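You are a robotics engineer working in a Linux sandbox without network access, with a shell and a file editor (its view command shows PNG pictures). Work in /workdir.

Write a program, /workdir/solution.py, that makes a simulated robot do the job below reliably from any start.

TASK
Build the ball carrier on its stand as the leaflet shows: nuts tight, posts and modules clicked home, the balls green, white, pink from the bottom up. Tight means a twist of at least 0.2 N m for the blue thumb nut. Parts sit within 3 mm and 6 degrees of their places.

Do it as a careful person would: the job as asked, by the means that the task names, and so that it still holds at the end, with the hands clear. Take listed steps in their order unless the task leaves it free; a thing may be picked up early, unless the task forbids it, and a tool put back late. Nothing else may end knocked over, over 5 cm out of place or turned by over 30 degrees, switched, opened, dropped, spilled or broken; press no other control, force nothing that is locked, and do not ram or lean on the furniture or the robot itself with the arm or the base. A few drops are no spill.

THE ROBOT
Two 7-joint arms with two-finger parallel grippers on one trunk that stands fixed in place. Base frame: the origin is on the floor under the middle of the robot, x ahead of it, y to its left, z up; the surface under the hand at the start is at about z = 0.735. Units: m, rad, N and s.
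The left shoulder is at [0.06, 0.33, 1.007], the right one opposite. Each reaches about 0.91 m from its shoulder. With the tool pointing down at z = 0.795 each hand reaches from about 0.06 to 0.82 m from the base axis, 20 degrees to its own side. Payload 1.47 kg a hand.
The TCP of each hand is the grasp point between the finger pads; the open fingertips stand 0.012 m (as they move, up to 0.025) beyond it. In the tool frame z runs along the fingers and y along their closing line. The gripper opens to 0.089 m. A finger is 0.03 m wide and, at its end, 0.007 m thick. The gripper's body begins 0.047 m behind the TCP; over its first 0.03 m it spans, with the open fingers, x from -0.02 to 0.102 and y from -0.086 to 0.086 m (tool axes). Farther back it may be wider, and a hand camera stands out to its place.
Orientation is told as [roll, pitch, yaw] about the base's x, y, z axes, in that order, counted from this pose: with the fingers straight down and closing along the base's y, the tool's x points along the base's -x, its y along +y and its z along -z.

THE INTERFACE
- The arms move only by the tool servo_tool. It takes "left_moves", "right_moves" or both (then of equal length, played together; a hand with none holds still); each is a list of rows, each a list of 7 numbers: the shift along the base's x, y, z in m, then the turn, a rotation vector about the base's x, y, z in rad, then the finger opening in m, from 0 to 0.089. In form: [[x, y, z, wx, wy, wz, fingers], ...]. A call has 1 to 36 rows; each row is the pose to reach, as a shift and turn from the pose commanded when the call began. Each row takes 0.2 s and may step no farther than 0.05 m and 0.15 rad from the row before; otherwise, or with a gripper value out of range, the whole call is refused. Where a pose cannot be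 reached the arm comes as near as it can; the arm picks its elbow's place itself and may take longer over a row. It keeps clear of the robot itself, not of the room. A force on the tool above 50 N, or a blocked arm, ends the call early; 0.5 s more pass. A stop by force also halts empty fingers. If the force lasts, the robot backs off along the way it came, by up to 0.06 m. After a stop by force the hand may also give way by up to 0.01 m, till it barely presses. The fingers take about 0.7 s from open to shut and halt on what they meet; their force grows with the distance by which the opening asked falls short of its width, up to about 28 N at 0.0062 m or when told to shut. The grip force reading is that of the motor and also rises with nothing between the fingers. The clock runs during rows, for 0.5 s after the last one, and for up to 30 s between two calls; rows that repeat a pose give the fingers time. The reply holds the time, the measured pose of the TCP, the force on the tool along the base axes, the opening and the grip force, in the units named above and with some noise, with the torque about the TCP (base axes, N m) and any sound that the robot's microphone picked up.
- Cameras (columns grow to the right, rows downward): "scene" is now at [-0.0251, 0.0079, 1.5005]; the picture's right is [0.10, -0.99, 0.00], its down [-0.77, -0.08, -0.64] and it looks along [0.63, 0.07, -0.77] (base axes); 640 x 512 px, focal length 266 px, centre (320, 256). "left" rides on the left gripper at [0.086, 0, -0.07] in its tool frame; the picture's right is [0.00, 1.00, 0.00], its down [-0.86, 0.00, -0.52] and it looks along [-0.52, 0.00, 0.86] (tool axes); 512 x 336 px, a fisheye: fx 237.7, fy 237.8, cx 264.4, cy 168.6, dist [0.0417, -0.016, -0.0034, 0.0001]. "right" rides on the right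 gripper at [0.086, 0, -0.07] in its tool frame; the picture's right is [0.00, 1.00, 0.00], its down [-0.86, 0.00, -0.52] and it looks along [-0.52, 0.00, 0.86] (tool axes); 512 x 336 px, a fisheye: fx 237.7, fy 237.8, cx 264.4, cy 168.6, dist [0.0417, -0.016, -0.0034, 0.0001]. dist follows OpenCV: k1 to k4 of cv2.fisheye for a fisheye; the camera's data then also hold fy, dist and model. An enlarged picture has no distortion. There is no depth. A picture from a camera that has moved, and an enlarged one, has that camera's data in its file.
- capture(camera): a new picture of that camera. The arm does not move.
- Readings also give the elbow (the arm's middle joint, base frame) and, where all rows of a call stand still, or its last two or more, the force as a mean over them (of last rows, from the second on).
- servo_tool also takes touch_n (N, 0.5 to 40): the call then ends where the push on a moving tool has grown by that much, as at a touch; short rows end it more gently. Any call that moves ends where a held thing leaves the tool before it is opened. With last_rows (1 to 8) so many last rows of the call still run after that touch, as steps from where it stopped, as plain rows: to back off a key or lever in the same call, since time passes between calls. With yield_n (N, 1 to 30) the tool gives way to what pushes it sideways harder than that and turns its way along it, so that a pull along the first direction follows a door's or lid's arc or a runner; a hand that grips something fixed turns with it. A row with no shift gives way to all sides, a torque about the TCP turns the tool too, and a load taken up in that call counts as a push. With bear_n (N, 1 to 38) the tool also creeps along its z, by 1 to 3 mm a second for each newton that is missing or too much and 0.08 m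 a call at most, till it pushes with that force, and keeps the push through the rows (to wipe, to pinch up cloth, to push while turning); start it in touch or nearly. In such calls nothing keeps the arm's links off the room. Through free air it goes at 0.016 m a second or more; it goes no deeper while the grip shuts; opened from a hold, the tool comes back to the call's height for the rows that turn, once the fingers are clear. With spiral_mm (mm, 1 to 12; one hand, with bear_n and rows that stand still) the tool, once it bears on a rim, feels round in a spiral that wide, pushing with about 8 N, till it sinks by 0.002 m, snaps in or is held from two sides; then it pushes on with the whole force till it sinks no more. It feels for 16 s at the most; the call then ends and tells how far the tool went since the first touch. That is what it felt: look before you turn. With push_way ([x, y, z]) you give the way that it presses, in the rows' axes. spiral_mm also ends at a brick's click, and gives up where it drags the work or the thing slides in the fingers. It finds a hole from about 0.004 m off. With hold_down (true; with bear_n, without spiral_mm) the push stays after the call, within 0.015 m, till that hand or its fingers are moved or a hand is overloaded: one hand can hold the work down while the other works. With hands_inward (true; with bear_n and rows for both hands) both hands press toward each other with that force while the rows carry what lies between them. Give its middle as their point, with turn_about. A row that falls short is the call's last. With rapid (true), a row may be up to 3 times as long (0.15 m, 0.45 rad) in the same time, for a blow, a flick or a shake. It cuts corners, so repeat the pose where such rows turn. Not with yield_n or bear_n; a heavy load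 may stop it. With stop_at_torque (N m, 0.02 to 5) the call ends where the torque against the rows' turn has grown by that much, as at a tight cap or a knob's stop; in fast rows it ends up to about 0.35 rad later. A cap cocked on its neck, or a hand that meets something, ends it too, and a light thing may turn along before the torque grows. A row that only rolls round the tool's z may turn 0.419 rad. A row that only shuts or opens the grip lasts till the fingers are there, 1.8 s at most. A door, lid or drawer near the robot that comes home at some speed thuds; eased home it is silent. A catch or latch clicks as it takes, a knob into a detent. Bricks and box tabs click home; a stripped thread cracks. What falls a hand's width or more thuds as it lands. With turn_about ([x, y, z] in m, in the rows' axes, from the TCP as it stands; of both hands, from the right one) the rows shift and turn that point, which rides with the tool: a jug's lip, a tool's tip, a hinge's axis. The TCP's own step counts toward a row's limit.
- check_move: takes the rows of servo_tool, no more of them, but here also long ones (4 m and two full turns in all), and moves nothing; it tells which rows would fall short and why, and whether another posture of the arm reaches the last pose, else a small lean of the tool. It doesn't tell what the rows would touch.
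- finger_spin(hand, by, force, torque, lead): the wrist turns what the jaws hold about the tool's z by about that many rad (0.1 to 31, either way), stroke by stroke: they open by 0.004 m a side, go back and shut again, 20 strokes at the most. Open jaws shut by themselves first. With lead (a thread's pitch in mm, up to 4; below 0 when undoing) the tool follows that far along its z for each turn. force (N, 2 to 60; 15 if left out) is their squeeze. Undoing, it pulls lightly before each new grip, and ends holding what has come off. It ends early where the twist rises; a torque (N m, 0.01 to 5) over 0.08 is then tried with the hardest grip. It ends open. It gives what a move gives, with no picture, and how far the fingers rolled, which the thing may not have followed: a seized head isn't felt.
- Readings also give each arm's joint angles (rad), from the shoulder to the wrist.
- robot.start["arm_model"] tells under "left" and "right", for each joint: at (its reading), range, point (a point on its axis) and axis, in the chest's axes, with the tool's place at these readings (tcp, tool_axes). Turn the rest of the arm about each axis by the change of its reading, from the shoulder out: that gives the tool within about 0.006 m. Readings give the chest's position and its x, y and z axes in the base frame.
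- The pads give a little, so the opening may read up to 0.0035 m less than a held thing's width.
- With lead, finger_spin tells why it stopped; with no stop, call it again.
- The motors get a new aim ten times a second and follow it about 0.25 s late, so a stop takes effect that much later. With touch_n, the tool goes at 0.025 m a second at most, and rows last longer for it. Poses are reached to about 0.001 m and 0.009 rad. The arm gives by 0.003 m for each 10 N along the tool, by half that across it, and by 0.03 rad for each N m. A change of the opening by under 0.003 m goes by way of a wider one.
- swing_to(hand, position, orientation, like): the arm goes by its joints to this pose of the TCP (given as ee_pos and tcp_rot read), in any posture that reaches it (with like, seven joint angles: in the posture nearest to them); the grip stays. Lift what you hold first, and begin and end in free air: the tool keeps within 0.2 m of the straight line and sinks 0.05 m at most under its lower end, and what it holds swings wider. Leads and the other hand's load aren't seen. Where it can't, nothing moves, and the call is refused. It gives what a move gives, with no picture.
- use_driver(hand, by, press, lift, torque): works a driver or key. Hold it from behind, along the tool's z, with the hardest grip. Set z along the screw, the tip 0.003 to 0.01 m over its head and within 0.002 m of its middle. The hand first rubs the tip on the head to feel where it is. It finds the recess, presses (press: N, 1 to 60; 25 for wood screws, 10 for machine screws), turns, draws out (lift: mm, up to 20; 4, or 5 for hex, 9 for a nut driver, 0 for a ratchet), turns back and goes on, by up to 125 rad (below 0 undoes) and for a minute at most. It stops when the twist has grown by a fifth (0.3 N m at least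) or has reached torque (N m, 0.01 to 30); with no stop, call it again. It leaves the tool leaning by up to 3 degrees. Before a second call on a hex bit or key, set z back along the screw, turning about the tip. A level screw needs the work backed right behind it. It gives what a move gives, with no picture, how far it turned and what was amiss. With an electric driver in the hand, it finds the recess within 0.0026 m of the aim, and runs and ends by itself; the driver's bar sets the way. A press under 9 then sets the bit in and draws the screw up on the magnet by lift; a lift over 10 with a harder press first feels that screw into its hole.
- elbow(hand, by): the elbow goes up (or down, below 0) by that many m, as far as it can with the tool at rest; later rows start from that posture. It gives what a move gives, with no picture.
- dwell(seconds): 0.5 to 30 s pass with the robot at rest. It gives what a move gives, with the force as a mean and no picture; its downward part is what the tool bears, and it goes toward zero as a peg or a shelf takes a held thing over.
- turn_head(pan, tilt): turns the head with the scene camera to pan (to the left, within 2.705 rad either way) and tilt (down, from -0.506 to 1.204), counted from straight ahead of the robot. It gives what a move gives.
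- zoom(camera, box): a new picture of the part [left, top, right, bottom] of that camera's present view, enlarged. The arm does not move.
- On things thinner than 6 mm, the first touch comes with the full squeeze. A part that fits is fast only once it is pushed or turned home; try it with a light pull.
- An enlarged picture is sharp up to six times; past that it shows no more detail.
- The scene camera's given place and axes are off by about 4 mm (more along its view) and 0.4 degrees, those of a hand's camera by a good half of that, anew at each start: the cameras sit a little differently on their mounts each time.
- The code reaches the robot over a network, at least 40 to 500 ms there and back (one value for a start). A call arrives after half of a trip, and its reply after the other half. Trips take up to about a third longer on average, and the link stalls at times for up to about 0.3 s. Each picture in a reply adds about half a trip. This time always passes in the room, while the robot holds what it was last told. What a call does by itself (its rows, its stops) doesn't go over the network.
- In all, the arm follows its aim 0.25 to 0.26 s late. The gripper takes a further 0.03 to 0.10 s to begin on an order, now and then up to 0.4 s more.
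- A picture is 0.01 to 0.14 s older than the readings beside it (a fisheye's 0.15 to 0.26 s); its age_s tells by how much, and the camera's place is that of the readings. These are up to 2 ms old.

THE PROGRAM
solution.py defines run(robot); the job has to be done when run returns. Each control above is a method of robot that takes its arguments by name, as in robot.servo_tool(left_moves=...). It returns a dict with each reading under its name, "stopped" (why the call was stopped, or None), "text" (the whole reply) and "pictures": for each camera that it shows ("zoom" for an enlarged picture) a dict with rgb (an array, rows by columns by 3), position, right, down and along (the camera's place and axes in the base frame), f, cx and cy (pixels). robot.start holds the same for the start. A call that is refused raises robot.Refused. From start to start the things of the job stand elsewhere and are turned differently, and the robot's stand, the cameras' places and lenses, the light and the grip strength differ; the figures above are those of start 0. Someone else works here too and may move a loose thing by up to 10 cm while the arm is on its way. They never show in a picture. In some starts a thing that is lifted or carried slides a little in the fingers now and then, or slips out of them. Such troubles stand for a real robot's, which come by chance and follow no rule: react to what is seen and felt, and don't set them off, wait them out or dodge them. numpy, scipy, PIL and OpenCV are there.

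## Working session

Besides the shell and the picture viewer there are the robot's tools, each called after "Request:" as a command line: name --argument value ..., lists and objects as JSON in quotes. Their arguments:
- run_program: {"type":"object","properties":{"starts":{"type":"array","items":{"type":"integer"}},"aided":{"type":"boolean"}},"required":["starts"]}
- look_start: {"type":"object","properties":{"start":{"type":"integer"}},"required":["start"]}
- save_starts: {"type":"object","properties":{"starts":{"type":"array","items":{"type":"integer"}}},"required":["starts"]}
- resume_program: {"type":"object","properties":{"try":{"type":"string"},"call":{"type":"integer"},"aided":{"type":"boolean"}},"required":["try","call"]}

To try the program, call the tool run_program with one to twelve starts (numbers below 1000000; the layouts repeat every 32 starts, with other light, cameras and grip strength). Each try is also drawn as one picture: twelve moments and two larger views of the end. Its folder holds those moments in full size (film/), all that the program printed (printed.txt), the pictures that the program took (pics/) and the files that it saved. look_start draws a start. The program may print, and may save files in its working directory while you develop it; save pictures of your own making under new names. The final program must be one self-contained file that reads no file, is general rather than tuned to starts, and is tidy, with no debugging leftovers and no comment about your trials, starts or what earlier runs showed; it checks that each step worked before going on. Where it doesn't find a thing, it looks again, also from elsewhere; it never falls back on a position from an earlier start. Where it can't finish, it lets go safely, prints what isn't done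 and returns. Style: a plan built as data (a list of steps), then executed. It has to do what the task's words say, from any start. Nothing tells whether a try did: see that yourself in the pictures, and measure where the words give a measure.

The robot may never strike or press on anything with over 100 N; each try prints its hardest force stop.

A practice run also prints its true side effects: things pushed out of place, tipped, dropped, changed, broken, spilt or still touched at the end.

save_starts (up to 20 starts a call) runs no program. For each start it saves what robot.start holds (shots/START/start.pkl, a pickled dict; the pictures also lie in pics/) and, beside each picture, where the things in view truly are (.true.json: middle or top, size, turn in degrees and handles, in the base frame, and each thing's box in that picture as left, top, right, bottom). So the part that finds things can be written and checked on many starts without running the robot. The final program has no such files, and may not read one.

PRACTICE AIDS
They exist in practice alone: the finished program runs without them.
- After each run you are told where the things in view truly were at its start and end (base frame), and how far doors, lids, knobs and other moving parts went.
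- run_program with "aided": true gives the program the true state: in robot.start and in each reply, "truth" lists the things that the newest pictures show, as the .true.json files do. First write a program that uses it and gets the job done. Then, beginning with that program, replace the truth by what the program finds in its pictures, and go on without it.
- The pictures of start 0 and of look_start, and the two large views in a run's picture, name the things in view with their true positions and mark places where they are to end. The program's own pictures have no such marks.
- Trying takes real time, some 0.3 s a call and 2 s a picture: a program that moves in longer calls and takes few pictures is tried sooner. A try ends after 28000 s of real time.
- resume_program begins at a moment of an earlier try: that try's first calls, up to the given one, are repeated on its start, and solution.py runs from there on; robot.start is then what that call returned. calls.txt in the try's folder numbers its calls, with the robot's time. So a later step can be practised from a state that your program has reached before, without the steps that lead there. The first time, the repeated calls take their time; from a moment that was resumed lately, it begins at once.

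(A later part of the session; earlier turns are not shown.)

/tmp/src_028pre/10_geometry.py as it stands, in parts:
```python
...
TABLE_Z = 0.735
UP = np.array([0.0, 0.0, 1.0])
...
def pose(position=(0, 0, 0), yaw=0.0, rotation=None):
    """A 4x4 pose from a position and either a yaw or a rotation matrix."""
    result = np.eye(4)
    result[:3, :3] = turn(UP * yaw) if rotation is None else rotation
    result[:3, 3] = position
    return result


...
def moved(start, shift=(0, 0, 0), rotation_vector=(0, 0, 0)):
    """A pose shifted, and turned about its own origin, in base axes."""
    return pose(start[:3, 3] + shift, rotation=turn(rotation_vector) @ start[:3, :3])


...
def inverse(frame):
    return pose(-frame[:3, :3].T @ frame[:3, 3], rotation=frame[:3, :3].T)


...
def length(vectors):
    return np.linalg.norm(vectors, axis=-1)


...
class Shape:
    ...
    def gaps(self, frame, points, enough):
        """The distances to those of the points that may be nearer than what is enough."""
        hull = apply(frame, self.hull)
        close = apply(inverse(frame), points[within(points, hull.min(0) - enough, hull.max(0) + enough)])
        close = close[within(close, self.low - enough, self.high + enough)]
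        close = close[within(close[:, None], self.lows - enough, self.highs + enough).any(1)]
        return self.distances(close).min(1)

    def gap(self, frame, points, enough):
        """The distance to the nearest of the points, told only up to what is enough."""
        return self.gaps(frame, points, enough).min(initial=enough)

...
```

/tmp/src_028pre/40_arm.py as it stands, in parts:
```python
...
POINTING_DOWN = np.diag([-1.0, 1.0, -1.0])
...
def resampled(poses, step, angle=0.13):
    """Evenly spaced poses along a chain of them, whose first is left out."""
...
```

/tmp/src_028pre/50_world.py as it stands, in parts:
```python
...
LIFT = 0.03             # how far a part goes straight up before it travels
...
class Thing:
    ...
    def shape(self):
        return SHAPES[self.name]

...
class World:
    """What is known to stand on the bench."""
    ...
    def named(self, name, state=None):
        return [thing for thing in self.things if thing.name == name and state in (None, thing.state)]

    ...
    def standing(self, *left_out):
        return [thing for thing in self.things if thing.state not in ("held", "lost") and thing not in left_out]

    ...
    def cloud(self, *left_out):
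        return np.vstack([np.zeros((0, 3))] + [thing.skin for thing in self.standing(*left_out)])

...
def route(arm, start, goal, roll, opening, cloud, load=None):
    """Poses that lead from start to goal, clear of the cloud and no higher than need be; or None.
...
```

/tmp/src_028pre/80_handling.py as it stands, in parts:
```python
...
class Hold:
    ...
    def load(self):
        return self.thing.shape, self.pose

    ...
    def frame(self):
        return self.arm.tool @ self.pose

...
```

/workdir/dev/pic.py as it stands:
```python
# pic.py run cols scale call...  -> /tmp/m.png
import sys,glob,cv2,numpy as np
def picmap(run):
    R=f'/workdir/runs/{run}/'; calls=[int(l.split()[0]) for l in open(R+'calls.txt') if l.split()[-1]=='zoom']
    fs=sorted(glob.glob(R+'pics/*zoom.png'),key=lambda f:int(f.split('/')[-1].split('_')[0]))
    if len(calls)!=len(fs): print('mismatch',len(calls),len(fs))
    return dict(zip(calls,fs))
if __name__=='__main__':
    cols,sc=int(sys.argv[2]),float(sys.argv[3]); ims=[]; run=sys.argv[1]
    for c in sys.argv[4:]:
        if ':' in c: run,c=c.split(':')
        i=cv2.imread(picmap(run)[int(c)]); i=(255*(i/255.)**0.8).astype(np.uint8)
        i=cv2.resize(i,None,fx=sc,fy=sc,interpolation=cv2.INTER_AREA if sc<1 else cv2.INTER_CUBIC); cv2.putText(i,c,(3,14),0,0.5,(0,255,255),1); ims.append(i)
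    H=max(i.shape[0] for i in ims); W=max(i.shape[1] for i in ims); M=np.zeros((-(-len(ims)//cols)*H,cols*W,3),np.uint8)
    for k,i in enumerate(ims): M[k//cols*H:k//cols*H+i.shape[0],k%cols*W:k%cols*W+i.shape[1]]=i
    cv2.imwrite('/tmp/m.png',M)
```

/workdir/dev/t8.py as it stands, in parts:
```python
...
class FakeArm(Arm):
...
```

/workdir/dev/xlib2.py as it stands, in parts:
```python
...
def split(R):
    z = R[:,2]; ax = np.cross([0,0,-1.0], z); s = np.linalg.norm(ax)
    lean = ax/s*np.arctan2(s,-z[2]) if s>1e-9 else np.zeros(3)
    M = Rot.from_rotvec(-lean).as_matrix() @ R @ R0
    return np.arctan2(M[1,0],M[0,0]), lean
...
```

```bash
cd /workdir && awk '$1>=508 && $1<=560' runs/029_start82/log.txt | sed 's/np.float64//g' | cut -c1-200 | head -48; awk '$1>=625 && $1<=652' runs/029_start82/log.txt | sed 's/np.float64//g' | cut -c1-200
```

```text
508 t1535 MOVE post right 10 0.86 [583.6 -121.5 15.0 y90.2] to None (0, 0, 0, 10, (0.0), (20.0))
511 t1543 inspect post 0.96 [583.6 -121.0 15.0 y90.2 t-0.3,0.3] [583.6 -121.5 15.0 y90.2]
514 t1551 closed 12.30 12.00 (27.90) (-0.21 -0.21 0.80) elbow (3.60 -6.49 -0.48)
517 t1557 review [551.1 157.4 79.8 y-90.1 t-0.1,0.0] kept 0.35 [550.6 156.9 79.7 y-88.3 t-0.0,-1.3] slid 0.28 [551.0 153.9 83.6 y-90.0 t-3.1,-2.4] 12.30
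518 t1557 sight deck 0.94 [524.3 111.8 46.0 y-90.0] [524.4 112.0 46.0 y-90.0]
520 t1562 above [551.7 157.8 69.7 y-90.1 t-0.2,-0.2] [550.3 157.8 56.0 y-90.0]
521 t1566 lowered -3.73 [550.5 157.7 52.3 y-90.1 t-0.1,0.2] (-0.30 -0.60 1.10) (-0.04 -0.05 0.02)
522 t1567 lowered -6.63 [550.4 157.4 49.4 y-90.1 t-0.1,0.2] (0.50 -0.10 0.10) (-0.05 -0.03 0.03)
523 t1569 lowered -9.23 [550.6 157.0 46.8 y-90.0 t-0.1,0.2] (0.00 -0.30 -0.40) (-0.03 -0.03 0.04)
527 t1572 review [550.9 157.9 79.4 y-90.1 t0.1,0.2] kept 0.36 [551.6 158.5 79.5 y-90.3 t0.1,0.4] slid 0.24 [552.2 153.9 83.5 y-90.0 t-2.2,-1.0] 12.30
528 t1572 sight deck 0.95 [524.3 111.8 46.0 y-90.0] [524.3 111.8 46.0 y-90.0]
530 t1577 above [550.6 157.2 69.9 y-89.8 t0.2,-0.1] [550.3 157.8 56.0 y-90.0]
531 t1581 lowered -4.55 [550.5 157.8 51.4 y-89.8 t0.2,-0.1] (0.10 -0.20 0.60) (0.04 -0.01 0.01)
532 t1582 lowered -5.55 [550.7 157.7 50.4 y-89.8 t0.2,-0.1] (0.00 0.50 0.20) (0.02 -0.02 0.05)
533 t1584 lowered -9.06 [551.2 157.4 46.9 y-89.8 t0.1,-0.1] (0.20 -0.80 -0.50) (-0.05 -0.04 0.02)
537 t1587 review [550.2 157.8 79.6 y-89.8 t0.2,-0.1] kept 0.37 [551.2 158.1 79.7 y-89.4 t0.2,-0.4] slid 0.31 [551.6 154.8 87.1 y-89.6 t-3.6,-1.5] 12.30
538 t1587 sight deck 0.96 [524.4 111.9 46.0 y-90.0] [524.3 111.8 46.0 y-90.0]
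540 t1592 above [550.8 159.4 70.1 y-89.8 t0.1,-0.0] [550.4 159.1 56.0 y-90.0]
541 t1596 lowered -3.82 [551.1 158.9 52.2 y-89.8 t0.1,0.0] (-0.50 -0.30 -0.30) (-0.01 -0.07 0.01)
542 t1597 lowered -6.42 [551.1 158.8 49.6 y-89.8 t0.1,-0.0] (-0.10 -0.70 0.20) (-0.06 -0.13 0.03)
543 t1599 lowered -9.62 [550.8 158.7 46.4 y-89.8 t0.1,-0.0] (0.50 -0.20 0.40) (-0.03 -0.13 0.08)
547 t1602 review [550.1 158.5 80.0 y-89.9 t0.2,0.1] kept 0.40 [551.3 158.9 80.0 y-89.7 t0.2,-0.0] slid 0.42 [551.3 153.7 83.1 y-89.8 t-2.8,-0.0] 12.30
548 t1602 sight deck 0.96 [524.3 111.8 46.0 y-90.0] [524.4 111.9 46.0 y-90.0]
550 t1607 above [551.2 155.6 70.3 y-89.8 t-0.0,-0.2] [550.2 156.6 56.0 y-90.0]
551 t1611 lowered -4.28 [550.8 155.3 51.7 y-89.8 t-0.1,-0.1] (1.60 0.30 1.60) (-0.02 -0.19 0.15)
552 t1613 lowered -6.67 [550.8 156.2 49.3 y-89.9] (1.20 1.40 -0.70) (-0.02 -0.06 0.07)
553 t1614 lowered -8.97 [551.2 155.9 47.0 y-89.9] (0.30 0.50 0.20) (-0.03 -0.08 0.07)
557 t1618 review [549.9 157.8 79.5 y-90.0 t0.1,0.2] kept 0.36 [551.2 157.5 79.5 y-89.6 t0.1,-0.1] slid 0.39 [551.2 154.4 86.3 y-89.9 t-4.2,-0.1] 12.30
558 t1618 sight deck 0.97 [524.2 111.7 46.0 y-90.1] [524.3 111.8 46.0 y-90.0]
560 t1623 above [550.9 157.5 69.5 y-89.8 t-0.0,-0.7] [550.3 157.7 56.0 y-90.1]
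627 t1723 review [551.1 157.9 78.6 y-90.0 t0.2,-0.3] kept 0.34 [550.8 158.1 78.6 y-89.9 t0.1,-0.4] slid 0.37 [550.7 151.4 77.8 y-89.9 t-3.3,-0.3] 12.40
628 t1723 sight deck 0.96 [523.5 111.5 46.0 y-90.1] [523.6 111.3 46.0 y-90.1]
630 t1728 above [550.7 154.9 69.8 y-89.9 t-0.1,-0.7] [548.6 156.5 56.0 y-90.1]
631 t1731 lowered -3.96 [551.2 156.2 52.0 y-89.9 t-0.0,-0.7] (2.00 -0.10 1.20) (-0.03 -0.41 0.24)
632 t1732 lowered -5.86 [551.2 156.0 50.1 y-89.8 t0.1,-0.8] (3.90 -0.30 1.70) (0.01 -0.46 0.26)
633 t1734 lowered -9.16 [551.2 155.6 46.8 y-89.8 t0.1,-0.8] (3.20 -0.90 -0.20) (-0.02 -0.49 0.24)
634 t1736 TROUBLE the post did not go home 
638 t1744 review [583.3 -121.2 44.7 y-134.6 t-0.3,0.2] kept 0.07 [583.6 -122.0 44.6 y-135.0 t-0.1,0.4] slid 0.08 [576.2 -127.6 45.4 y-134.6 t-1.5,2.2] 11.90
640 t1748 above [583.2 -121.1 27.4 y-134.6 t-0.3,0.2] [583.6 -121.0 15.0 y-134.8 t-0.3,0.3]
641 t1752 lowered -2.98 [584.1 -120.4 12.0 y-134.5 t-0.4,0.0] (1.10 0.90 2.50) (-0.01 0.00 0.05)
649 t1764 MOVE post right 10 0.75 [583.6 -121.0 15.0 y-134.8 t-0.3,0.3] to None (0, 0, 0, 10, (0.0), (20.0))
652 t1771 inspect post 0.09 [580.7 -116.2 15.0 y-134.8 t0.1,1.0] [583.6 -121.0 15.0 y-134.8 t-0.3,0.3]
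652 t1771 TROUBLE the post is not where it was 
```

```bash
cd /workdir && awk '$1>=508 && $1<=523' runs/029_start82/calls.txt | head -20; python dev/pic.py 029_start82 4 0.55 511 516 517 518 526 527 637 638 2>&1 | tail -2; grep -n -E "^51[2-9] |^52[0-3] " runs/029_start82/arms.txt | cut -c1-200
```

```text
508 1536.1 s zoom
509 1540.5 s swing_to
510 1543.4 s servo_tool
511 1543.7 s zoom
512 1545.4 s servo_tool
513 1549.5 s servo_tool
514 1550.7 s servo_tool
515 1557.2 s servo_tool
516 1557.6 s zoom
517 1558.1 s zoom
518 1558.8 s zoom
519 1560.4 s servo_tool
520 1562.0 s servo_tool
521 1565.9 s servo_tool
522 1567.3 s servo_tool
523 1568.9 s servo_tool
359:512 servo_tool r [0.5758, -0.1297, 0.9541] [-0.003, 0.171, -2.353] q [0.246, 0.18, 0.105, 1.902, 0.072, 0.908, -0.482] e [0.161, -0.3005, 1.2857] w 0.026
360:513 servo_tool r [0.5833, -0.1208, 0.8853] [-0.003, 0.169, -2.353] q [0.257, 0.297, 0.11, 1.955, 0.063, 0.74, -0.473] e [0.1902, -0.2888, 1.2717] w 0.026
361:514 servo_tool r [0.5834, -0.1211, 0.8858] [0.002, 0.167, -2.353] q [0.26, 0.297, 0.106, 1.953, 0.054, 0.742, -0.466] e [0.1902, -0.2888, 1.2717] w 0.0123
362:515 servo_tool r [0.551, 0.1564, 0.9506] [0.001, 0.173, -1.572] q [0.562, 0.75, 0.311, 1.077, -0.094, 1.215, -0.763] e [0.2501, -0.1893, 1.1886] w 0.0123
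363:519 servo_tool r [0.5542, 0.1572, 0.9506] [-0.023, 0.171, -1.607] q [0.567, 0.784, 0.305, 1.014, -0.084, 1.257, -0.738] e [0.2548, -0.1861, 1.1768] w 0.0123
364:520 servo_tool r [0.5545, 0.1577, 0.9406] [-0.017, 0.169, -1.606] q [0.567, 0.787, 0.304, 1.038, -0.089, 1.229, -0.738] e [0.2556, -0.1844, 1.1796] w 0.0123
365:521 servo_tool r [0.5543, 0.1572, 0.9231] [-0.025, 0.172, -1.607] q [0.557, 0.791, 0.307, 1.084, -0.084, 1.183, -0.745] e [0.2602, -0.1865, 1.1777] w 0.0123
366:522 servo_tool r [0.5542, 0.1569, 0.9202] [-0.025, 0.172, -1.607] q [0.557, 0.791, 0.305, 1.091, -0.084, 1.176, -0.745] e [0.2574, -0.1868, 1.1778] w 0.0123
367:523 servo_tool r [0.5544, 0.1565, 0.9176] [-0.025, 0.172, -1.606] q [0.555, 0.792, 0.305, 1.098, -0.084, 1.169, -0.747] e [0.2608, -0.1879, 1.1781] w 0.0123
```

View /tmp/m.png

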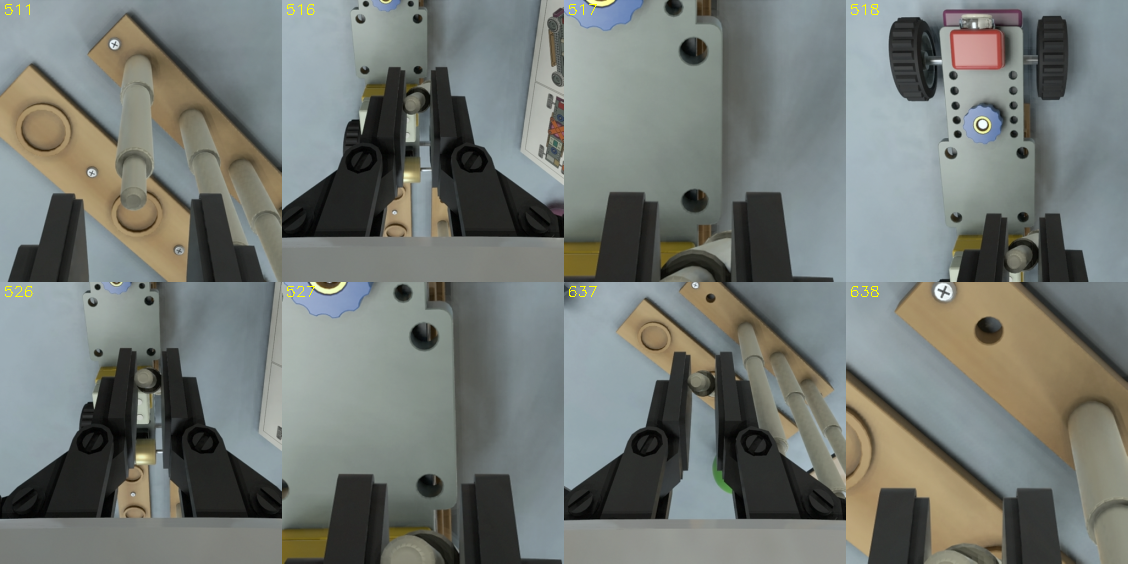

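```bash
cd /workdir && cat > /tmp/a1.py <<'E'
exec(open('/workdir/dev/t8.py').read().split("if __name__")[0])
w=World(); w.things+=[Thing(*t) for t in pickle.load(open('/workdir/runs/029_start82/world10.pkl','rb'))]
a=FakeArm('right')
def T(p,r): return pose(p,rotation=Rotation.from_euler('xyz',r).as_matrix()@POINTING_DOWN)
s=T([0.5834, -0.1211, 0.8858],[0.002, 0.167, -2.353]); g=T([0.551, 0.1564, 0.9506],[0.001, 0.173, -1.572])
th=min(w.named('post'),key=lambda t:length(t.frame[:2,3]-[.5836,-.121])); ih=inverse(s)@th.frame
way=resampled([moved(s,UP*LIFT)]+route(a,moved(s,UP*LIFT),g,None,0.012,w.cloud(th),(th.shape,ih)),0.016)
for t in way:
    f=t@ih; gaps={o.name:th.shape.gap(f,o.skin,0.05) for o in w.standing(th)}; n=min(gaps,key=gaps.get)
    print(np.round((f[:3,3]-[0,0,TABLE_Z])*1e3),n,round(gaps[n]*1e3,1))
E
python /tmp/a1.py; for d in runs/02[0139]_start*; do awk -v d=$d '/MOVE/{p=($4=="post")} /review/&&p{for(i=1;i<=NF;i++){if($i=="kept")k=$(i+1); if($i=="slid")s=$(i+1)}; print d,$1,k,s; p=0}' $d/log.txt; done | awk '{m=($3>$4?$3:$4); h[int(m*10)]++; if(m<0.55) print} END{for(i=0;i<=10;i++)printf "%d:%d ",i,h[i]; print ""}'
```

```text
runs/020_start41 350 0.49 0.51
runs/023_start46 1119 0.40 0.43
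runs/029_start67 749 0.35 0.39
runs/029_start82 517 0.35 0.28
0:0 1:0 2:0 3:2 4:1 5:2 6:10 7:53 8:60 9:5 10:0 Traceback (most recent call last):
  File "/tmp/a1.py", line 1, in <module>
    exec(open('/workdir/dev/t8.py').read().split("if __name__")[0])
    ~~~~^^^^^^^^^^^^^^^^^^^^^^^^^^^^^^^^^^^^^^^^^^^^^^^^^^^^^^^^^^^
  File "<string>", line 2
    exec(open('/workdir/dev/t6.py').read().split("
                                                 ^
SyntaxError: unterminated string literal (detected at line 2)
awk: fatal: cannot open file `runs/021_start34/log.txt' for reading: No such file or directory
awk: fatal: cannot open file `runs/021_start36/log.txt' for reading: No such file or directory
awk: fatal: cannot open file `runs/021_start37/log.txt' for reading: No such file or directory
awk: fatal: cannot open file `runs/021_start38/log.txt' for reading: No such file or directory
awk: fatal: cannot open file `runs/021_start40/log.txt' for reading: No such file or directory
awk: fatal: cannot open file `runs/021_start42/log.txt' for reading: No such file or directory
awk: fatal: cannot open file `runs/021_start44/log.txt' for reading: No such file or directory
awk: fatal: cannot open file `runs/021_start46/log.txt' for reading: No such file or directory
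awk: fatal: cannot open file `runs/021_start47/log.txt' for reading: No such file or directory
awk: fatal: cannot open file `runs/021_start48/log.txt' for reading: No such file or directory
awk: fatal: cannot open file `runs/021_start50/log.txt' for reading: No such file or directory
awk: fatal: cannot open file `runs/021_start51/log.txt' for reading: No such file or directory
```

```bash
cd /workdir && sed -i '1s|.*|exec(open("/workdir/dev/t8.py").read().rsplit("if __name__",1)[0])|' /tmp/a1.py && python /tmp/a1.py; for x in 020_start41:350 023_start46:1119 029_start67:749; do r=${x%:*}; n=${x#*:}; echo == $x; awk -v n=$n '$1>=n-9 && $1<=n+7' runs/$r/log.txt | sed 's/np.float64//g' | cut -c1-170; done
```

```text
[ 582. -106.   45.] post holder 20.5
[580. -91.  43.] post holder 18.6
[578. -76.  40.] post holder 22.0
[588. -64.  40.] post holder 31.7
[598. -52.  40.] motor 38.9
[609. -40.  42.] motor 35.0
[619. -28.  44.] motor 36.5
[621. -14.  45.] motor 34.6
[619.   2.  45.] motor 32.5
[617.  18.  45.] motor 31.0
[615.  34.  45.] motor 34.4
[613.  49.  45.] motor 42.7
[612.  65.  45.] stand 50.0
[610.  81.  45.] deck 46.2
[608.  97.  45.] deck 41.0
[606. 113.  45.] deck 39.1
[605. 126.  54.] deck 37.7
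[604. 138.  64.] deck 37.3
[593. 147.  71.] deck 29.3
[581. 156.  77.] deck 21.1
[567. 159.  80.] deck 14.8
[551. 157.  80.] deck 14.3
== 020_start41:350
343 t951 inspect post 0.85 [633.8 -213.1 15.4 y90.1 t-0.4,-0.4] [632.3 -214.0 15.0 y90.1]
346 t957 closed 12.00 12.00 (28.40) (0.19 0.85 1.37) elbow (7.23 -25.22 -3.00)
350 t966 review [546.9 154.2 78.5 y-89.9 t0.2,-0.1] kept 0.49 [547.5 155.3 78.7 y-89.7 t0.1,-0.2] slid 0.51 [547.3 154.3 76.2 y-89.9 t-0.7,-0.2] 12.00
351 t966 sight deck 0.87 [572.8 109.5 46.0 y-89.7] [572.8 109.8 46.0 y-89.8]
353 t970 above [546.6 154.3 69.7 y-89.6 t0.1,-0.2] [546.6 155.3 56.0 y-89.7]
354 t971    > servo_tool stopped in row 6 (right hand): TOUCH
354 t971 lowered 10.53 [547.0 154.9 66.5 y-89.6 t0.2,-0.3] (0.70 -0.20 0.70) (-0.02 0.00 0.02)
== 023_start46:1119
1112 t3743 inspect post 0.95 [492.0 160.0 67.7 y-174.3 t-148.1,-14.8] [493.6 162.7 68.1 y-173.6 t-147.3,-16.5]
1115 t3749 closed 11.80 12.00 (28.10) (0.17 -0.01 -0.03) elbow (41.54 23.91 -2.30)
1119 t3761 review [498.0 154.3 79.5 y-90.6 t-0.1,-0.2] kept 0.40 [499.3 155.1 81.4 y-90.5 t-0.0,-0.3] slid 0.43 [499.5 156.0 81.2 y-90.6 t4.6,-1.8] 11.80
1120 t3761 sight deck 0.68 [523.1 158.9 46.0 y-90.9] [524.5 160.1 46.0 y-90.7]
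1122 t3766 above [497.5 153.3 69.9 y-90.9 t-0.1,0.1] [497.0 153.3 56.0 y-90.9]
1123 t3768 lowered 2.93 [497.4 153.1 58.9 y-90.9 t-0.1,0.1] (1.00 0.20 0.30) (0.01 -0.02 -0.01)
1123 t3768 LOOSE post
1123 t3768 seated [497.4 153.1 58.9 y-90.9 t-0.1,0.1] [497.0 153.3 56.0 y-90.9]
1126 t3771 verify 0.31 [497.8 156.5 56.2 y-90.9 t-0.1,0.3] [497.0 153.3 56.0 y-90.9]
== 029_start67:749
741 t2068 inspect post 0.92 [363.4 107.8 8.3 y87.6 t89.9,-2.0] [363.3 110.5 8.2 y-89.7 t0.6,-127.5]
744 t2073 closed 11.70 12.00 (28.00) (-0.07 0.61 0.03) elbow (-5.83 -5.15 -1.97)
749 t2090 review [498.3 53.6 79.6 y-90.0 t-0.1,-0.2] kept 0.35 [496.6 54.6 80.2 y-90.4 t0.1,0.4] slid 0.39 [496.6 54.8 80.8 y-89.8 t5.3,-1.2] 11.70
750 t2090 sight deck 0.71 [523.3 60.5 46.0 y-90.0] [523.5 58.9 46.0 y-90.0]
752 t2093 above [497.5 54.8 69.1 y-90.1 t0.1,0.0] [497.3 54.4 56.0 y-90.0]
753 t2096    > servo_tool heard: snap / stopped in row 13 (left hand): TOUCH heard: snap
753 t2096 lowered 1.55 [497.0 54.3 57.5 y-90.1 t0.1,0.0] (1.30 -0.40 -2.20) (0.01 -0.02 -0.06)
753 t2096 seated [497.0 54.3 57.5 y-90.1 t0.1,0.0] [497.3 54.4 56.0 y-90.0]
755 t2099 === STEP 14 teal frame real 2119
```

```bash
cd /workdir && cat src/30_vision.py src/35_search.py; ls runs/029_start82/pics | grep -E "^51[67]"; cat runs/029_start82/pics/516*.json | head -c 600; grep calibrated runs/029_start82/log.txt | sed 's/np.float64//g'
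```

```text
# ------------------------------------------------------------------ vision

# Warmth (log red/blue) and greenness of each colour, counted from the bench top's own,
# and the range of its brightness as a multiple of the bench top's.
COLOURS = {
    "yellow": (1.30, 0.42, 0.3, 9), "orange": (1.35, 0.02, 0.3, 9), "red": (1.10, -0.40, 0.2, 9),
    "purple": (0.30, -0.43, 0.1, 0.85), "pink": (0.41, -0.31, 0.55, 9),
    "green": (0.25, 0.44, 0.2, 9), "teal": (-0.28, 0.28, 0.15, 9), "blue": (-0.60, -0.03, 0.15, 9),
    "wood": (0.70, 0.06, 0.3, 9), "brass": (0.62, 0.13, 0.3, 9), "cream": (0.26, 0.025, 0.55, 9),
    "white": (0.18, 0.0, 0.6, 9), "pale": (0.19, 0.06, 0.5, 9), "grey": (0.12, 0.05, 0.5, 9),
}
GREEN_WEIGHT = 1.5


class View:
    """A picture, with its camera's pose (right, down, along) corrected for the mount's error."""

    def __init__(self, picture, mount=None, bench=None):
        self.picture = picture
        axes = np.column_stack([picture["right"], picture["down"], picture["along"]])
        self.given = squared(pose(picture["position"], rotation=axes))
        self.remount(np.eye(4) if mount is None else mount)
        self.rgb = cv2.GaussianBlur(picture["rgb"].astype(np.float32), (0, 0), 0.7) + 8
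        self.bench = self.bench_colour() if bench is None else bench
        self.fields = {}
        self.jaws = []

    def remount(self, mount):
        self.frame = self.given @ mount
        self.eye = self.frame[:3, 3]

    def bench_colour(self):
        """The colour of the bench top, which is the bluish part of a wide picture."""
        pixels = self.rgb[::4, ::4].reshape(-1, 3)
        pixels = pixels[pixels.mean(1) > 0.55 * np.percentile(pixels.mean(1), 80)]
        blueness = pixels[:, 2] / pixels[:, 0]
        low, high = np.percentile(blueness, [72, 92])
        return np.median(pixels[(blueness >= low) & (blueness <= high)], axis=0)

    def project(self, points):
        """Pixel coordinates of points in the base frame."""
        picture = self.picture
        local = (points - self.eye) @ self.frame[:3, :3]
        scale = 1 / np.maximum(local[..., 2], 1e-6)
        if picture.get("model") == "fisheye":
            off = np.maximum(length(local[..., :2]), 1e-9)
            angle = np.arctan2(off, local[..., 2])
            scale = angle * np.polyval([*picture["dist"][::-1], 1], angle ** 2) / off
        focal = [picture["f"], picture.get("fy", picture["f"])]
        return local[..., :2] * scale[..., None] * focal + [picture["cx"], picture["cy"]]

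    def shows(self, points, border=2):
        pixels = self.project(points)
        size = np.array(self.rgb.shape[1::-1])
        return np.all((pixels > border) & (pixels < size - border), axis=-1)

    def covered(self, points, others):
        """Which of the points, all at one height, fall on other things that are not far below them."""
        mask = np.zeros(self.rgb.shape[:2], np.uint8)
        for shape, frame in others:
            for solid in shape.solids:
                skin = apply(frame, solid_skin(solid, max(solid.half) / 3))
                if not solid.bore and skin[:, 2].max() > points[..., 2].min() - 0.012 and self.shows(skin).any():
                    cv2.fillConvexPoly(mask, cv2.convexHull(self.project(skin).astype(np.int32)), 1)
        return cv2.remap(mask, self.project(points).astype(np.float32), None, cv2.INTER_NEAREST) > 0

    @cached_property
    def bench_top(self):
        """A mask of the bench top, with all that lies on it."""
        _, labels, stats, _ = cv2.connectedComponentsWithStats((self.field("bench", 3) > 0.7).astype(np.uint8))
        large = 1 + np.flatnonzero(stats[1:, cv2.CC_STAT_AREA] > 0.01 * labels.size)
        mask = np.zeros(labels.shape, np.uint8)
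        if len(large):
            cv2.fillConvexPoly(mask, cv2.convexHull(cv2.findNonZero(np.isin(labels, large).astype(np.uint8))), 1)
        return cv2.dilate(mask, np.ones((9, 9)))

    def over_bench(self, points):
        return cv2.remap(self.bench_top, self.project(points).astype(np.float32), None, cv2.INTER_NEAREST) > 0

    def pixel_size(self, point):
        return length(point - self.eye) / self.picture["f"]

    def field(self, colour, blur=0):
        """How much each pixel looks like the colour, from 0 to 1."""
        if (colour, blur) not in self.fields:
            self.fields[colour, blur] = (cv2.GaussianBlur(self.field(colour), (0, 0), blur) if blur
                                         else likeness(self.rgb / self.bench, colour))
        return self.fields[colour, blur]

    def sample(self, colours, points, blur=0):
        """The fields' values at the points, whose first axis goes with the colours."""
        pixels = (self.project(points) - 0.5).astype(np.float32).reshape(len(points), -1, 2)
        values = np.zeros(pixels.shape[:2], np.float32)
        for colour in set(colours):
            rows = colours == colour
            values[rows] = cv2.remap(self.field(colour, blur), pixels[rows], None,
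                                     cv2.INTER_LINEAR, borderMode=cv2.BORDER_REPLICATE)
        return values.reshape(points.shape[:-1])


def likeness(relative, colour):
    if colour.startswith("not "):
        return 1 - likeness(relative, colour[4:])
    bright = relative.mean(-1)
    if colour == "shade":
        return -np.log(bright).astype(np.float32)
    if colour == "chrome":
        grain = np.abs(np.log(bright) - cv2.GaussianBlur(np.log(bright), (0, 0), 3))
        return np.clip(cv2.GaussianBlur(grain, (0, 0), 2) / 0.06, 0, 1).astype(np.float32) * likeness(relative, "not red")
    red, green, blue = np.moveaxis(np.log(relative), -1, 0)
    warm, greenish = red - blue, GREEN_WEIGHT * (green - (red + blue) / 2)
    if colour == "bench":
        return ((np.hypot(warm, greenish) < 0.11) & (bright > 0.5)).astype(np.float32)
    if colour == "dark":
        return (np.clip((0.85 - bright) / 0.55, 0, 1)
                * np.clip((0.55 - np.hypot(warm, greenish)) / 0.2, 0, 1)).astype(np.float32)
    a, b, darkest, brightest = COLOURS[colour]
    b *= GREEN_WEIGHT
    strength = np.hypot(a, b)
    along = (warm * a + greenish * b) / strength
    aside = (warm * b - greenish * a) / (0.3 * np.maximum(along, strength) + 0.03)
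    result = np.clip(along / strength, 0, 1) * np.exp(-aside ** 4)
    result *= np.clip((1.45 * strength + 0.15 - along) / 0.1, 0, 1)
    result *= np.clip((bright - darkest) / 0.1, 0, 1) * np.clip((brightest - bright) / 0.2, 0, 1)
    return result.astype(np.float32)


def outline(view, shape, frame, others=()):
    """Points, outward normals and colours of the edges of a shape that a view should show."""
    cores, tangents, first, second, rounding, colours, marks = shape.edges
    cores = apply(frame, cores)
    tangents, first, second = (v @ frame[:3, :3].T for v in (tangents, first, second))
    rays = unit(cores - view.eye)
    normals = unit(np.cross(tangents, rays))
    normals *= np.sign(dot(normals, np.where(marks[:, None], second, first + second)))[:, None]
    across = rays - tangents * dot(rays, tangents)[:, None]
    normals = unit(normals - across * (rounding / length(cores - view.eye) / np.maximum(dot(across, across), 0.09))[:, None])
    points = cores + rounding[:, None] * normals
    keep = np.where(marks, dot(first, rays) < -0.2, dot(first, rays) * dot(second, rays) < 0)
    keep &= (colours != "shade") | (dot(first, rays) < -0.6) & (view.pixel_size(frame[:3, 3]) < 0.5 * MM)
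    keep &= view.shows(points, 5)
    points, normals, rays, colours, marks = (v[keep] for v in (points, normals, rays, colours, marks))
    beside = points + np.where(marks[:, None], -1.5 * rays, 0.8 * normals) * MM
    keep = shape.struck(frame, beside, -rays) < 0
    behind = shape.struck(frame, beside, rays)
    backdrop = np.where(behind < 0, "", shape.solid_colours[behind])
    keep &= marks | np.where(np.char.startswith(colours, "not "), np.char.add("not ", backdrop) == colours, backdrop != colours)
    for other, other_frame in [*others, *view.jaws]:
        keep[keep] = other.struck(other_frame, (beside - 2 * MM * rays)[keep], -rays[keep]) < 0
    return points[keep], normals[keep], colours[keep]


def edge_offsets(view, points, normals, colours, reach):
    """How far along each normal the colour ends in the picture, and how clearly."""
    step = max(0.7 * view.pixel_size(points.mean(0)), 0.1 * MM)
    count = int(reach / step) + 2
    gap = max(2, int(round(0.35 * MM / step)))
    offsets = np.arange(-count - gap, count + gap + 1) * step
    values = view.sample(colours, points[:, None] + offsets[:, None] * normals[:, None])
    drops = sum(values[:, gap - k:-gap - k] - np.roll(values, -k, 1)[:, gap:-gap]
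                for k in range(1, gap + 1)) / gap
    offsets = offsets[gap:-gap]
    best = np.argmax(drops * (1 - 0.4 * (offsets / offsets[-1]) ** 2), axis=1)
    inner = np.clip(best, 1, len(offsets) - 2)
    before, peak, after = (drops[np.arange(len(points)), inner + k] for k in (-1, 0, 1))
    shift = np.clip((before - after) / np.minimum(2 * (before - 2 * peak + after), -1e-6), -1, 1)
    return offsets[inner] + shift * step, np.clip((peak - 0.06) / 0.12, 0, 1) * (best == inner)


def robust_step(jacobian, offsets, weights, scale, spread_of, away):
    """Least squares that ignores outliers, with each unknown held to its prior by spread_of."""
    prior = np.diag((0.3 * MM / np.asarray(spread_of)) ** 2)
    step = np.zeros(len(prior))
    for widen in (3, 2, 1.4, 1, 1):
        trust = weights * np.clip(1 - ((offsets - jacobian @ step) / (scale * widen)) ** 2, 0, 1) ** 2
        step = np.linalg.solve(jacobian.T @ (trust[:, None] * jacobian) + prior,
                               jacobian.T @ (trust * offsets) - prior @ away)
    return step


LYING = (1, 1, 1e-5, 1e-5, 1e-5, 1)      # how freely a fit may shift and turn a thing


def fit(views, shape, start, freedom=LYING, others=(), reaches=(3, 2, 1.2, 1.2), axes=np.eye(3), play=0.5):
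    """Refine a pose against the views' edges. Gives it with the share of edges that agree within the play, in mm.

    freedom holds the spread allowed along and about the given axes.
    """
    frame, away = start, np.zeros(6)
    for reach in reaches:
        rows, offsets, weights, tolerance = [], [], [], play * MM
        for view in views:
            points, normals, colours = outline(view, shape, frame, others)
            if len(points):
                found, clear = edge_offsets(view, points, normals, colours, reach * MM)
                rows.append(np.hstack([normals @ axes, np.cross(points - frame[:3, 3], normals) @ axes]))
                offsets.append(found)
                weights.append(clear)
                tolerance = max(tolerance, view.pixel_size(frame[:3, 3]))
        if sum(map(len, rows)) < 12:
            return start, 0.0
        rows, offsets, weights = map(np.concatenate, (rows, offsets, weights))
        step = robust_step(rows, offsets, weights, max(reach * MM / 2, tolerance), freedom, away)
        frame, away = moved(frame, axes @ step[:3], axes @ step[3:]), away + step
    return frame, float(np.mean(weights * (np.abs(offsets - rows @ step) < tolerance)))


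def contrast(view, shape, frame, shifts, others, grain):
    """For each shift of a shape, how well its edges part its colours from the rest, from 0 to 1."""
    points, normals, colours = outline(view, shape, frame, others)
    few = np.flatnonzero(colours != "shade")[::len(points) // 160 + 1]
    if len(few) < 12:
        return np.zeros(len(shifts))
    blur = round(0.6 * grain / view.pixel_size(frame[:3, 3]) * 2) / 2
    points, normals, colours = points[few, None] + shifts, normals[few, None], colours[few]
    drops = view.sample(colours, points - grain * normals, blur) - view.sample(colours, points + grain * normals, blur)
    return np.clip(drops, -0.2, 0.5).mean(0) * 2


def match(view, shape, guess, shift, yaws=(0.0,), others=()):
    """The best pose among level shifts and yaws round a guess."""
    grain = max(shift / 9, 1.3 * view.pixel_size(guess[:3, 3]))
    line = np.arange(-np.ceil(shift / grain), np.ceil(shift / grain) + 1) * grain
    shifts = np.stack(np.meshgrid(line, line, [0.0]), -1).reshape(-1, 3)
    frames = [turned(guess, shape.middle, UP * yaw) for yaw in yaws]
    scores = np.array([contrast(view, shape, frame, shifts, others, grain) for frame in frames])
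    row, column = np.unravel_index(scores.argmax(), scores.shape)
    return moved(frames[row], shifts[column]) if scores.max() > 0 else guess


def calibrate(views, shape, start, others=()):
    """The error of a camera's mount, from views of one level thing from several sides."""
    mount, frame, away = np.eye(4), start, np.zeros(9)
    spread_of = [1, 1, 1] + [5 * MM] * 3 + [0.01] * 3
    own = [fit([view], shape, match(view, shape, start, 9 * MM, np.radians([-2, 0, 2]), others),
               (1, 1, 3 * MM, 1e-5, 1e-5, 1), others)[0] for view in views]
    for stage in range(5):
        rows, offsets, weights = [], [], []
        for view, own_frame in zip(views, own):
            seen_at = own_frame if stage == 0 else frame
            points, normals, colours = outline(view, shape, seen_at, others)
            found, clear = edge_offsets(view, points, normals, colours, 1.2 * MM)
            modelled = apply(frame @ inverse(seen_at), points)
            axes = view.frame[:3, :3]
            rows.append(np.hstack([normals[:, :2], np.cross(points - frame[:3, 3], normals)[:, 2:],
                                   -normals @ axes, -np.cross(points - view.eye, normals) @ axes]))
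            offsets.append(found + dot(points - modelled, normals))
            weights.append(clear)
        rows, offsets, weights = map(np.concatenate, (rows, offsets, weights))
        step = robust_step(rows, offsets, weights, (6 if stage == 0 else 0.6) * MM, spread_of, away)
        frame, away = moved(frame, [*step[:2], 0], UP * step[2]), away + step
        mount = mount @ pose(step[3:6], rotation=turn(step[6:]))
        for view in views:
            view.remount(mount)
    return mount, frame, float(np.mean(weights * (np.abs(offsets - rows @ step) < 0.5 * MM)))
def stitched(left, right):
    """One picture from two overlapping enlargements of the same view."""
    offset = left["cx"] - right["cx"]
    height, width = left["rgb"].shape[:2]
    rgb = cv2.warpAffine(right["rgb"].astype(np.float32), np.float32([[1, 0, offset], [0, 1, 0]]),
                         (int(width + offset), height), flags=cv2.INTER_CUBIC)
    overlap = slice(int(offset) + 2, width)
    rgb *= left["rgb"][:, overlap].mean() / rgb[:, overlap].mean()
    seam = int(width + offset) // 2
    rgb[:, :seam] = left["rgb"][:, :seam]
    return dict(left, rgb=np.clip(rgb, 0, 255))


def level_grid(centre, half_spans, grain):
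    xs, ys = (np.arange(-int(half / grain), int(half / grain) + 1) * grain for half in half_spans)
    return centre + np.stack(np.meshgrid(xs, ys, [0.0], indexing="ij"), -1)[:, :, 0]


def stencils(view, shape, frame, grain):
    """For each colour, where a shape shows it and where it should end, on the level of its middle."""
    patch = level_grid(apply(frame, shape.middle), [1.3 * shape.radius + 4 * grain] * 2, grain)
    rays = unit(patch - view.eye).reshape(-1, 3)
    struck = shape.struck(frame, np.broadcast_to(view.eye, rays.shape), rays).reshape(patch.shape[:2])
    insides = {colour: (struck >= 0) & (shape.solid_colours[struck] == colour)
               for colour in set(shape.solid_colours) if colour and not colour.startswith("not ")}
    rims = {colour: (cv2.dilate(inside.astype(np.uint8), np.ones((7, 7))) > 0) & (struck < 0)
            for colour, inside in insides.items()}
    inner, outer = (max(1, sum(mask.sum() for mask in masks.values())) for masks in (insides, rims))
    return {colour: (insides[colour] / inner - 0.8 * rims[colour] / outer).astype(np.float32)
            for colour in insides}


def grain_of(shape):
    return float(np.clip(shape.radius / 14, 2 * MM, 8 * MM))


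def yaw_pitch(shape):
    return np.pi / (8 if shape.radius < 0.06 else 20)


def peaks(view, name, centre, half_spans, count, rest=UPRIGHT, heeded=None):
    """Rough poses, best first and with scores, of a thing that rests on the centre's level.

    heeded tells of points which of them are to be looked at.
    """
    shape, lying = SHAPES[name], resting(name, rest)
    grain, folds = grain_of(shape), folds_of(name, lying)
    middle = apply(lying, shape.middle)
    grid = level_grid(centre + middle, half_spans, grain)
    open_to_view = view.shows(grid) & (heeded(grid) if heeded else True)
    yaws = np.arange(0, 2 * np.pi / folds, yaw_pitch(shape)) if folds else [0.0]
    fields, scores = {}, []
    for yaw in yaws:
        total = np.zeros(grid.shape[:2], np.float32)
        for colour, stencil in stencils(view, shape, pose(centre, yaw) @ lying, grain).items():
            if colour not in fields:
                fields[colour] = view.sample(np.full(len(grid), colour), grid, 1) * open_to_view
            total += cv2.filter2D(fields[colour], -1, stencil, borderType=cv2.BORDER_CONSTANT)
        scores.append(total)
    best_yaw, scores = np.argmax(scores, 0), np.max(scores, 0)
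    cells = np.argwhere((scores >= cv2.dilate(scores, np.ones((11, 11)))) & (scores > 0.12))
    return [(pose(grid[cell] - middle, yaws[best_yaw[cell]]) @ lying, float(scores[cell]))
            for cell in sorted(map(tuple, cells), key=lambda cell: -scores[cell])[:count]]


def both_ways(name, frame):
    """A pose, and the same turned end for end where that looks different."""
    ways = (0, np.pi) if folds_of(name, frame) == 1 else (0,)
    return [turned(frame, SHAPES[name].middle, UP * yaw) for yaw in ways]


def search(view, name, centre, half_spans, others=(), count=5, bounded=True, rests=(UPRIGHT,)):
    """The likeliest poses of a thing on an area of the bench, best first, with scores from 0 to 1.

    A bounded search leaves out what lies beyond the bench top's edges.
    """
    def heeded(grid):
        return ~view.covered(grid, others) & (view.over_bench(grid - UP * shape.middle[2]) if bounded else True)

    shape, found = SHAPES[name], []
    for rest in rests:
        for peak, score in peaks(view, name, np.array([*centre[:2], TABLE_Z]), half_spans, count, rest, heeded):
            frame, share = max((locate(view, LOOKS.get(name, name), guess, 4 * grain_of(shape), yaw_pitch(shape), others)
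                                for guess in both_ways(name, peak)), key=lambda tried: tried[1])
            found.append((frame, float(np.sqrt(share * score))))
    return sorted(found, key=lambda one: -one[1])


def locate(view, name, guess, shift, angle, others=(), freedom=LYING):
    """The pose of a thing that lies within that shift and angle of a guess, and how well it fits."""
    shape = SHAPES[name]
    guess = match(view, shape, guess, shift, angle * spread(1, 1, 5) if folds_of(name, guess) else [0], others)
    reach = max(view.pixel_size(guess[:3, 3]) / MM, 0.8)
    return fit([view], shape, guess, freedom, others, np.array([3.5, 2.2, 1.5, 1.5]) * reach)


def facing(views, name, frame):
    """A part's pose; a headlamp's is turned round if its glittering lens shows on the other side."""
    def glitter(view, frame):
        lens = apply(frame, LENS)
        rays = unit(view.eye - lens)
        seen = (SHAPES[name].struck(frame, lens + 3 * MM * rays, rays) < 0) & view.shows(lens)
        return (view.sample(np.full(len(lens), "chrome"), lens) - 0.25) @ seen

    ways = [frame, frame @ pose(yaw=np.pi)]
    return max(ways, key=lambda way: sum(glitter(view, way) for view in views)) if name == "headlamp" else frame


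FREE = (0.02, 0.02, 0.02, 0.5, 0.5, 0.5)        # the freedom of a thing that may lie in any way


def sketches(views, name, point, span):
    """Rough poses, best first, of a thing that lies near a point in any way."""
    shape, found = SHAPES[name], []
    grain, floor = grain_of(shape), max(point[2] - 0.04, TABLE_Z)
    for view, rest, level in product(views, [*RESTS.get(name, [UPRIGHT]), *PROPS.get(name, ())], (floor, floor + 0.04)):
        for peak, _ in peaks(view, name, np.array([*point[:2], level]), (span, span), 2, rest):
            ray = view.eye - apply(peak, shape.middle)
            shifts = np.arange(max(-0.03, TABLE_Z - level), 0.03, 0.7 * grain)[:, None] * ray / ray[2]
            for frame in both_ways(name, peak):
                scores = sum(contrast(each, shape, frame, shifts, (), 1.2 * grain) for each in views)
                found.append((scores.max(), rest, moved(frame, shifts[scores.argmax()])))
    kept = []
    for _, rest, frame in sorted(found, key=lambda one: -one[0]):
        alike = [other for other_rest, other in kept if other_rest == rest]
        if len(alike) < 5 and all(length(apply(frame, shape.hull) - apply(other, shape.hull)).max() > 2 * grain
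                                  for other in alike):
            kept.append((rest, frame))
    return [frame for _, frame in kept]


def reconstruct(views, name, guesses, others, credit):
    """The pose, in all six degrees, that best explains several views; with its share of agreeing edges.

    credit tells of a pose how likely a thing is to lie so, from 0 to 1.
    """
    shape = SHAPES[name]
    reaches = [*np.array([2.5, 1.8, 1.2]) * grain_of(shape) / MM, 2, 1.2, 1.2]
    _, across, along = np.eye(3)[np.argsort(shape.high - shape.low)]

    def refined(guess):
        frame = fit(views, shape, guess, FREE, (), reaches[:3])[0]
        frame, share = fit(views, shape, frame, FREE, others, reaches[2:])
        edges = sum(len(outline(view, shape, frame, others)[0]) for view in views)
        return max(share - 0.2, 0) ** 2 * edges * credit(frame), frame

    def rolled(frame):
        flipped = turned(frame, shape.middle, frame[:3, :3] @ across * np.pi)
        return [turned(each, shape.middle, frame[:3, :3] @ along * roll) for each in (frame, flipped)
                for roll in (np.arange(8) * np.pi / 4 if name in FOLDS else [0])][1:]

    def tipped(frame, angle):
        return [turned(frame, shape.middle, turn(UP * (yaw + yaw_of(frame))) @ [angle, 0, 0])
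                for yaw in np.arange(4) * np.pi / 2]

    tried = sorted(map(refined, guesses), key=lambda one: -one[0])
    for variants in (partial(tipped, angle=0.5), rolled, partial(tipped, angle=0.2)) if name not in BALLS else ():
        tried += [refined(guess) for score, frame in tried[:2] if score > 0 for guess in variants(frame)]
        tried.sort(key=lambda one: -one[0])
    score, frame = tried[0]
    return (frame, fit(views, shape, frame, FREE, others, (2,), play=1.1)[1]) if score > 0 else (None, 0.0)


def changes(view, before, shape, area):
    """Rays from the eye to where a view shows a shape's colours and an earlier one did not."""
    grid = level_grid(np.array([*area.mean(0), TABLE_Z]), np.ptp(area, axis=0) / 2 + 0.05, 3 * MM)
    change = np.log(view.rgb / before.rgb)
    view.fields["new", 0] = np.clip((np.abs(change - np.median(change, (0, 1))).max(-1) - 0.07) / 0.1, 0, 1)
    colours = {str(colour) for colour in shape.solid_colours if colour and not colour.startswith("not ")}
    sampled = {colour: view.sample(np.full(len(grid), colour), grid) for colour in [*colours, "new"]}
    fresh = sampled.pop("new") * np.max([*sampled.values()], 0) * view.shows(grid)
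    fresh = cv2.GaussianBlur(fresh, (0, 0), shape.radius / (8 * MM))
    cells = np.argwhere((fresh >= cv2.dilate(fresh, np.ones((21, 21)))) & (fresh > max(0.02, 0.3 * fresh.max())))
    return [grid[cell] - view.eye for cell in sorted(map(tuple, cells), key=lambda cell: -fresh[cell])[:2]]
17 t46 calibrated right 4 0.98 (1.33 1.76 -2.96) (-0.18 0.08 0.13) [412.1 -38.2 -0.0 y-89.8]
28 t71 calibrated left 4 0.99 (-2.29 0.89 1.13) (0.02 0.13 0.10) [411.4 -39.6 0.0 y-89.6]cat: 'runs/029_start82/pics/516*.json': No such file or directory
```

```bash
cd /workdir && cat dev/pic.py; ls runs/029_start82/pics | sed -n '300,306p'; cat dev/ex.py | head -20; cat src/10_geometry.py | sed -n 1,110p
```

```text
# pic.py run cols scale call...  -> /tmp/m.png
import sys,glob,cv2,numpy as np
def picmap(run):
    R=f'/workdir/runs/{run}/'; calls=[int(l.split()[0]) for l in open(R+'calls.txt') if l.split()[-1]=='zoom']
    fs=sorted(glob.glob(R+'pics/*zoom.png'),key=lambda f:int(f.split('/')[-1].split('_')[0]))
    if len(calls)!=len(fs): print('mismatch',len(calls),len(fs))
    return dict(zip(calls,fs))
if __name__=='__main__':
    cols,sc=int(sys.argv[2]),float(sys.argv[3]); ims=[]; run=sys.argv[1]
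    for c in sys.argv[4:]:
        if ':' in c: run,c=c.split(':')
        i=cv2.imread(picmap(run)[int(c)]); i=(255*(i/255.)**0.8).astype(np.uint8)
        i=cv2.resize(i,None,fx=sc,fy=sc,interpolation=cv2.INTER_AREA if sc<1 else cv2.INTER_CUBIC); cv2.putText(i,c,(3,14),0,0.5,(0,255,255),1); ims.append(i)
    H=max(i.shape[0] for i in ims); W=max(i.shape[1] for i in ims); M=np.zeros((-(-len(ims)//cols)*H,cols*W,3),np.uint8)
    for k,i in enumerate(ims): M[k//cols*H:k//cols*H+i.shape[0],k%cols*W:k%cols*W+i.shape[1]]=i
    cv2.imwrite('/tmp/m.png',M)
523_zoom.png
526_zoom.json
526_zoom.png
528_zoom.json
528_zoom.png
531_zoom.json
531_zoom.png
exec(open('/workdir/dev/dl.py').read())
def exam(run,k):
    d=pickle.load(open('/workdir/runs/%s/exam%03d.pkl'%(run,k),'rb')); w=World(); w.things+=[Thing(*t) for t in d['world']]
    return d['name'],d['point'],w,[mkview(s) for s in d['views']]
def crop(v,point,r,im,size=330):
    c=v.project(point); h=int(r/v.pixel_size(point)); s=im.shape[0]/v.rgb.shape[0]
    return cv2.resize(cv2.getRectSubPix(im,(int(2*h*s),int(2*h*s)),tuple(map(float,c*s))),(size,size),interpolation=cv2.INTER_AREA)
def fieldim(v,c): return cv2.cvtColor((np.clip(v.field(c),0,1)*255).astype(np.uint8),cv2.COLOR_GRAY2BGR)
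def rawim(v): return np.ascontiguousarray(np.asarray(v.picture['rgb'])[...,::-1]).astype(np.uint8)
import re
from collections import Counter
from dataclasses import dataclass, replace
from functools import cached_property, lru_cache, partial, reduce
from heapq import heappop, heappush
from itertools import islice, product, takewhile

import cv2
import numpy as np
from scipy.spatial import cKDTree
from scipy.spatial.transform import Rotation

MM = 0.001
TABLE_Z = 0.735
UP = np.array([0.0, 0.0, 1.0])


# ---------------------------------------------------------------- geometry

def pose(position=(0, 0, 0), yaw=0.0, rotation=None):
    """A 4x4 pose from a position and either a yaw or a rotation matrix."""
    result = np.eye(4)
    result[:3, :3] = turn(UP * yaw) if rotation is None else rotation
    result[:3, 3] = position
    return result


def turn(rotation_vector):
    return Rotation.from_rotvec(rotation_vector).as_matrix()


def turn_between(start, end):
    """The rotation vector (base axes) that takes one pose's axes to another's."""
    return Rotation.from_matrix(end[:3, :3] @ start[:3, :3].T).as_rotvec()


def moved(start, shift=(0, 0, 0), rotation_vector=(0, 0, 0)):
    """A pose shifted, and turned about its own origin, in base axes."""
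    return pose(start[:3, 3] + shift, rotation=turn(rotation_vector) @ start[:3, :3])


def turned(start, pivot, rotation_vector):
    """A pose turned, in base axes, about a point given in its own frame."""
    arm = start[:3, :3] @ pivot
    return moved(start, arm - turn(rotation_vector) @ arm, rotation_vector)


def apply(frame, points):
    return np.asarray(points) @ frame[:3, :3].T + frame[:3, 3]


def inverse(frame):
    return pose(-frame[:3, :3].T @ frame[:3, 3], rotation=frame[:3, :3].T)


def squared(frame):
    """A pose freed of rounding errors."""
    return pose(frame[:3, 3], rotation=Rotation.from_matrix(frame[:3, :3]).as_matrix())


def yaw_of(frame):
    return np.arctan2(frame[1, 0], frame[0, 0])


def tilt_of(frame):
    return np.arccos(np.clip(frame[2, 2], -1, 1))


def length(vectors):
    return np.linalg.norm(vectors, axis=-1)


def unit(vectors):
    return vectors / np.maximum(length(vectors), 1e-12)[..., None]


def dot(a, b):
    return np.sum(a * b, axis=-1)


def near(points, point, radius):
    """The points that lie within a radius of the vertical through another."""
    return points[length(points[:, :2] - point[:2]) < radius]


def wrap(angle, period=2 * np.pi):
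    return (angle + period / 2) % period - period / 2


# ------------------------------------------------------------------ shapes

AXES = {"z": np.eye(3), "-z": turn([np.pi, 0, 0]), "y": turn([-np.pi / 2, 0, 0]), "x": turn([0, np.pi / 2, 0])}


@dataclass
class Solid:
    """A block with rounded corners and rims. Rods, rings and balls are special cases.

    One without thickness is a mark: a patch of colour on a face. One without a
    colour hides things and is in the way, but its outline is not looked for.
    """
    colour: str
    frame: np.ndarray
    half: np.ndarray
    corner: float = 0.0
    rim: float = 0.0
    bore: float = 0.0


def block(colour, centre, size, corner=0.0, rim=0.0, degrees=(0, 0, 0)):
```

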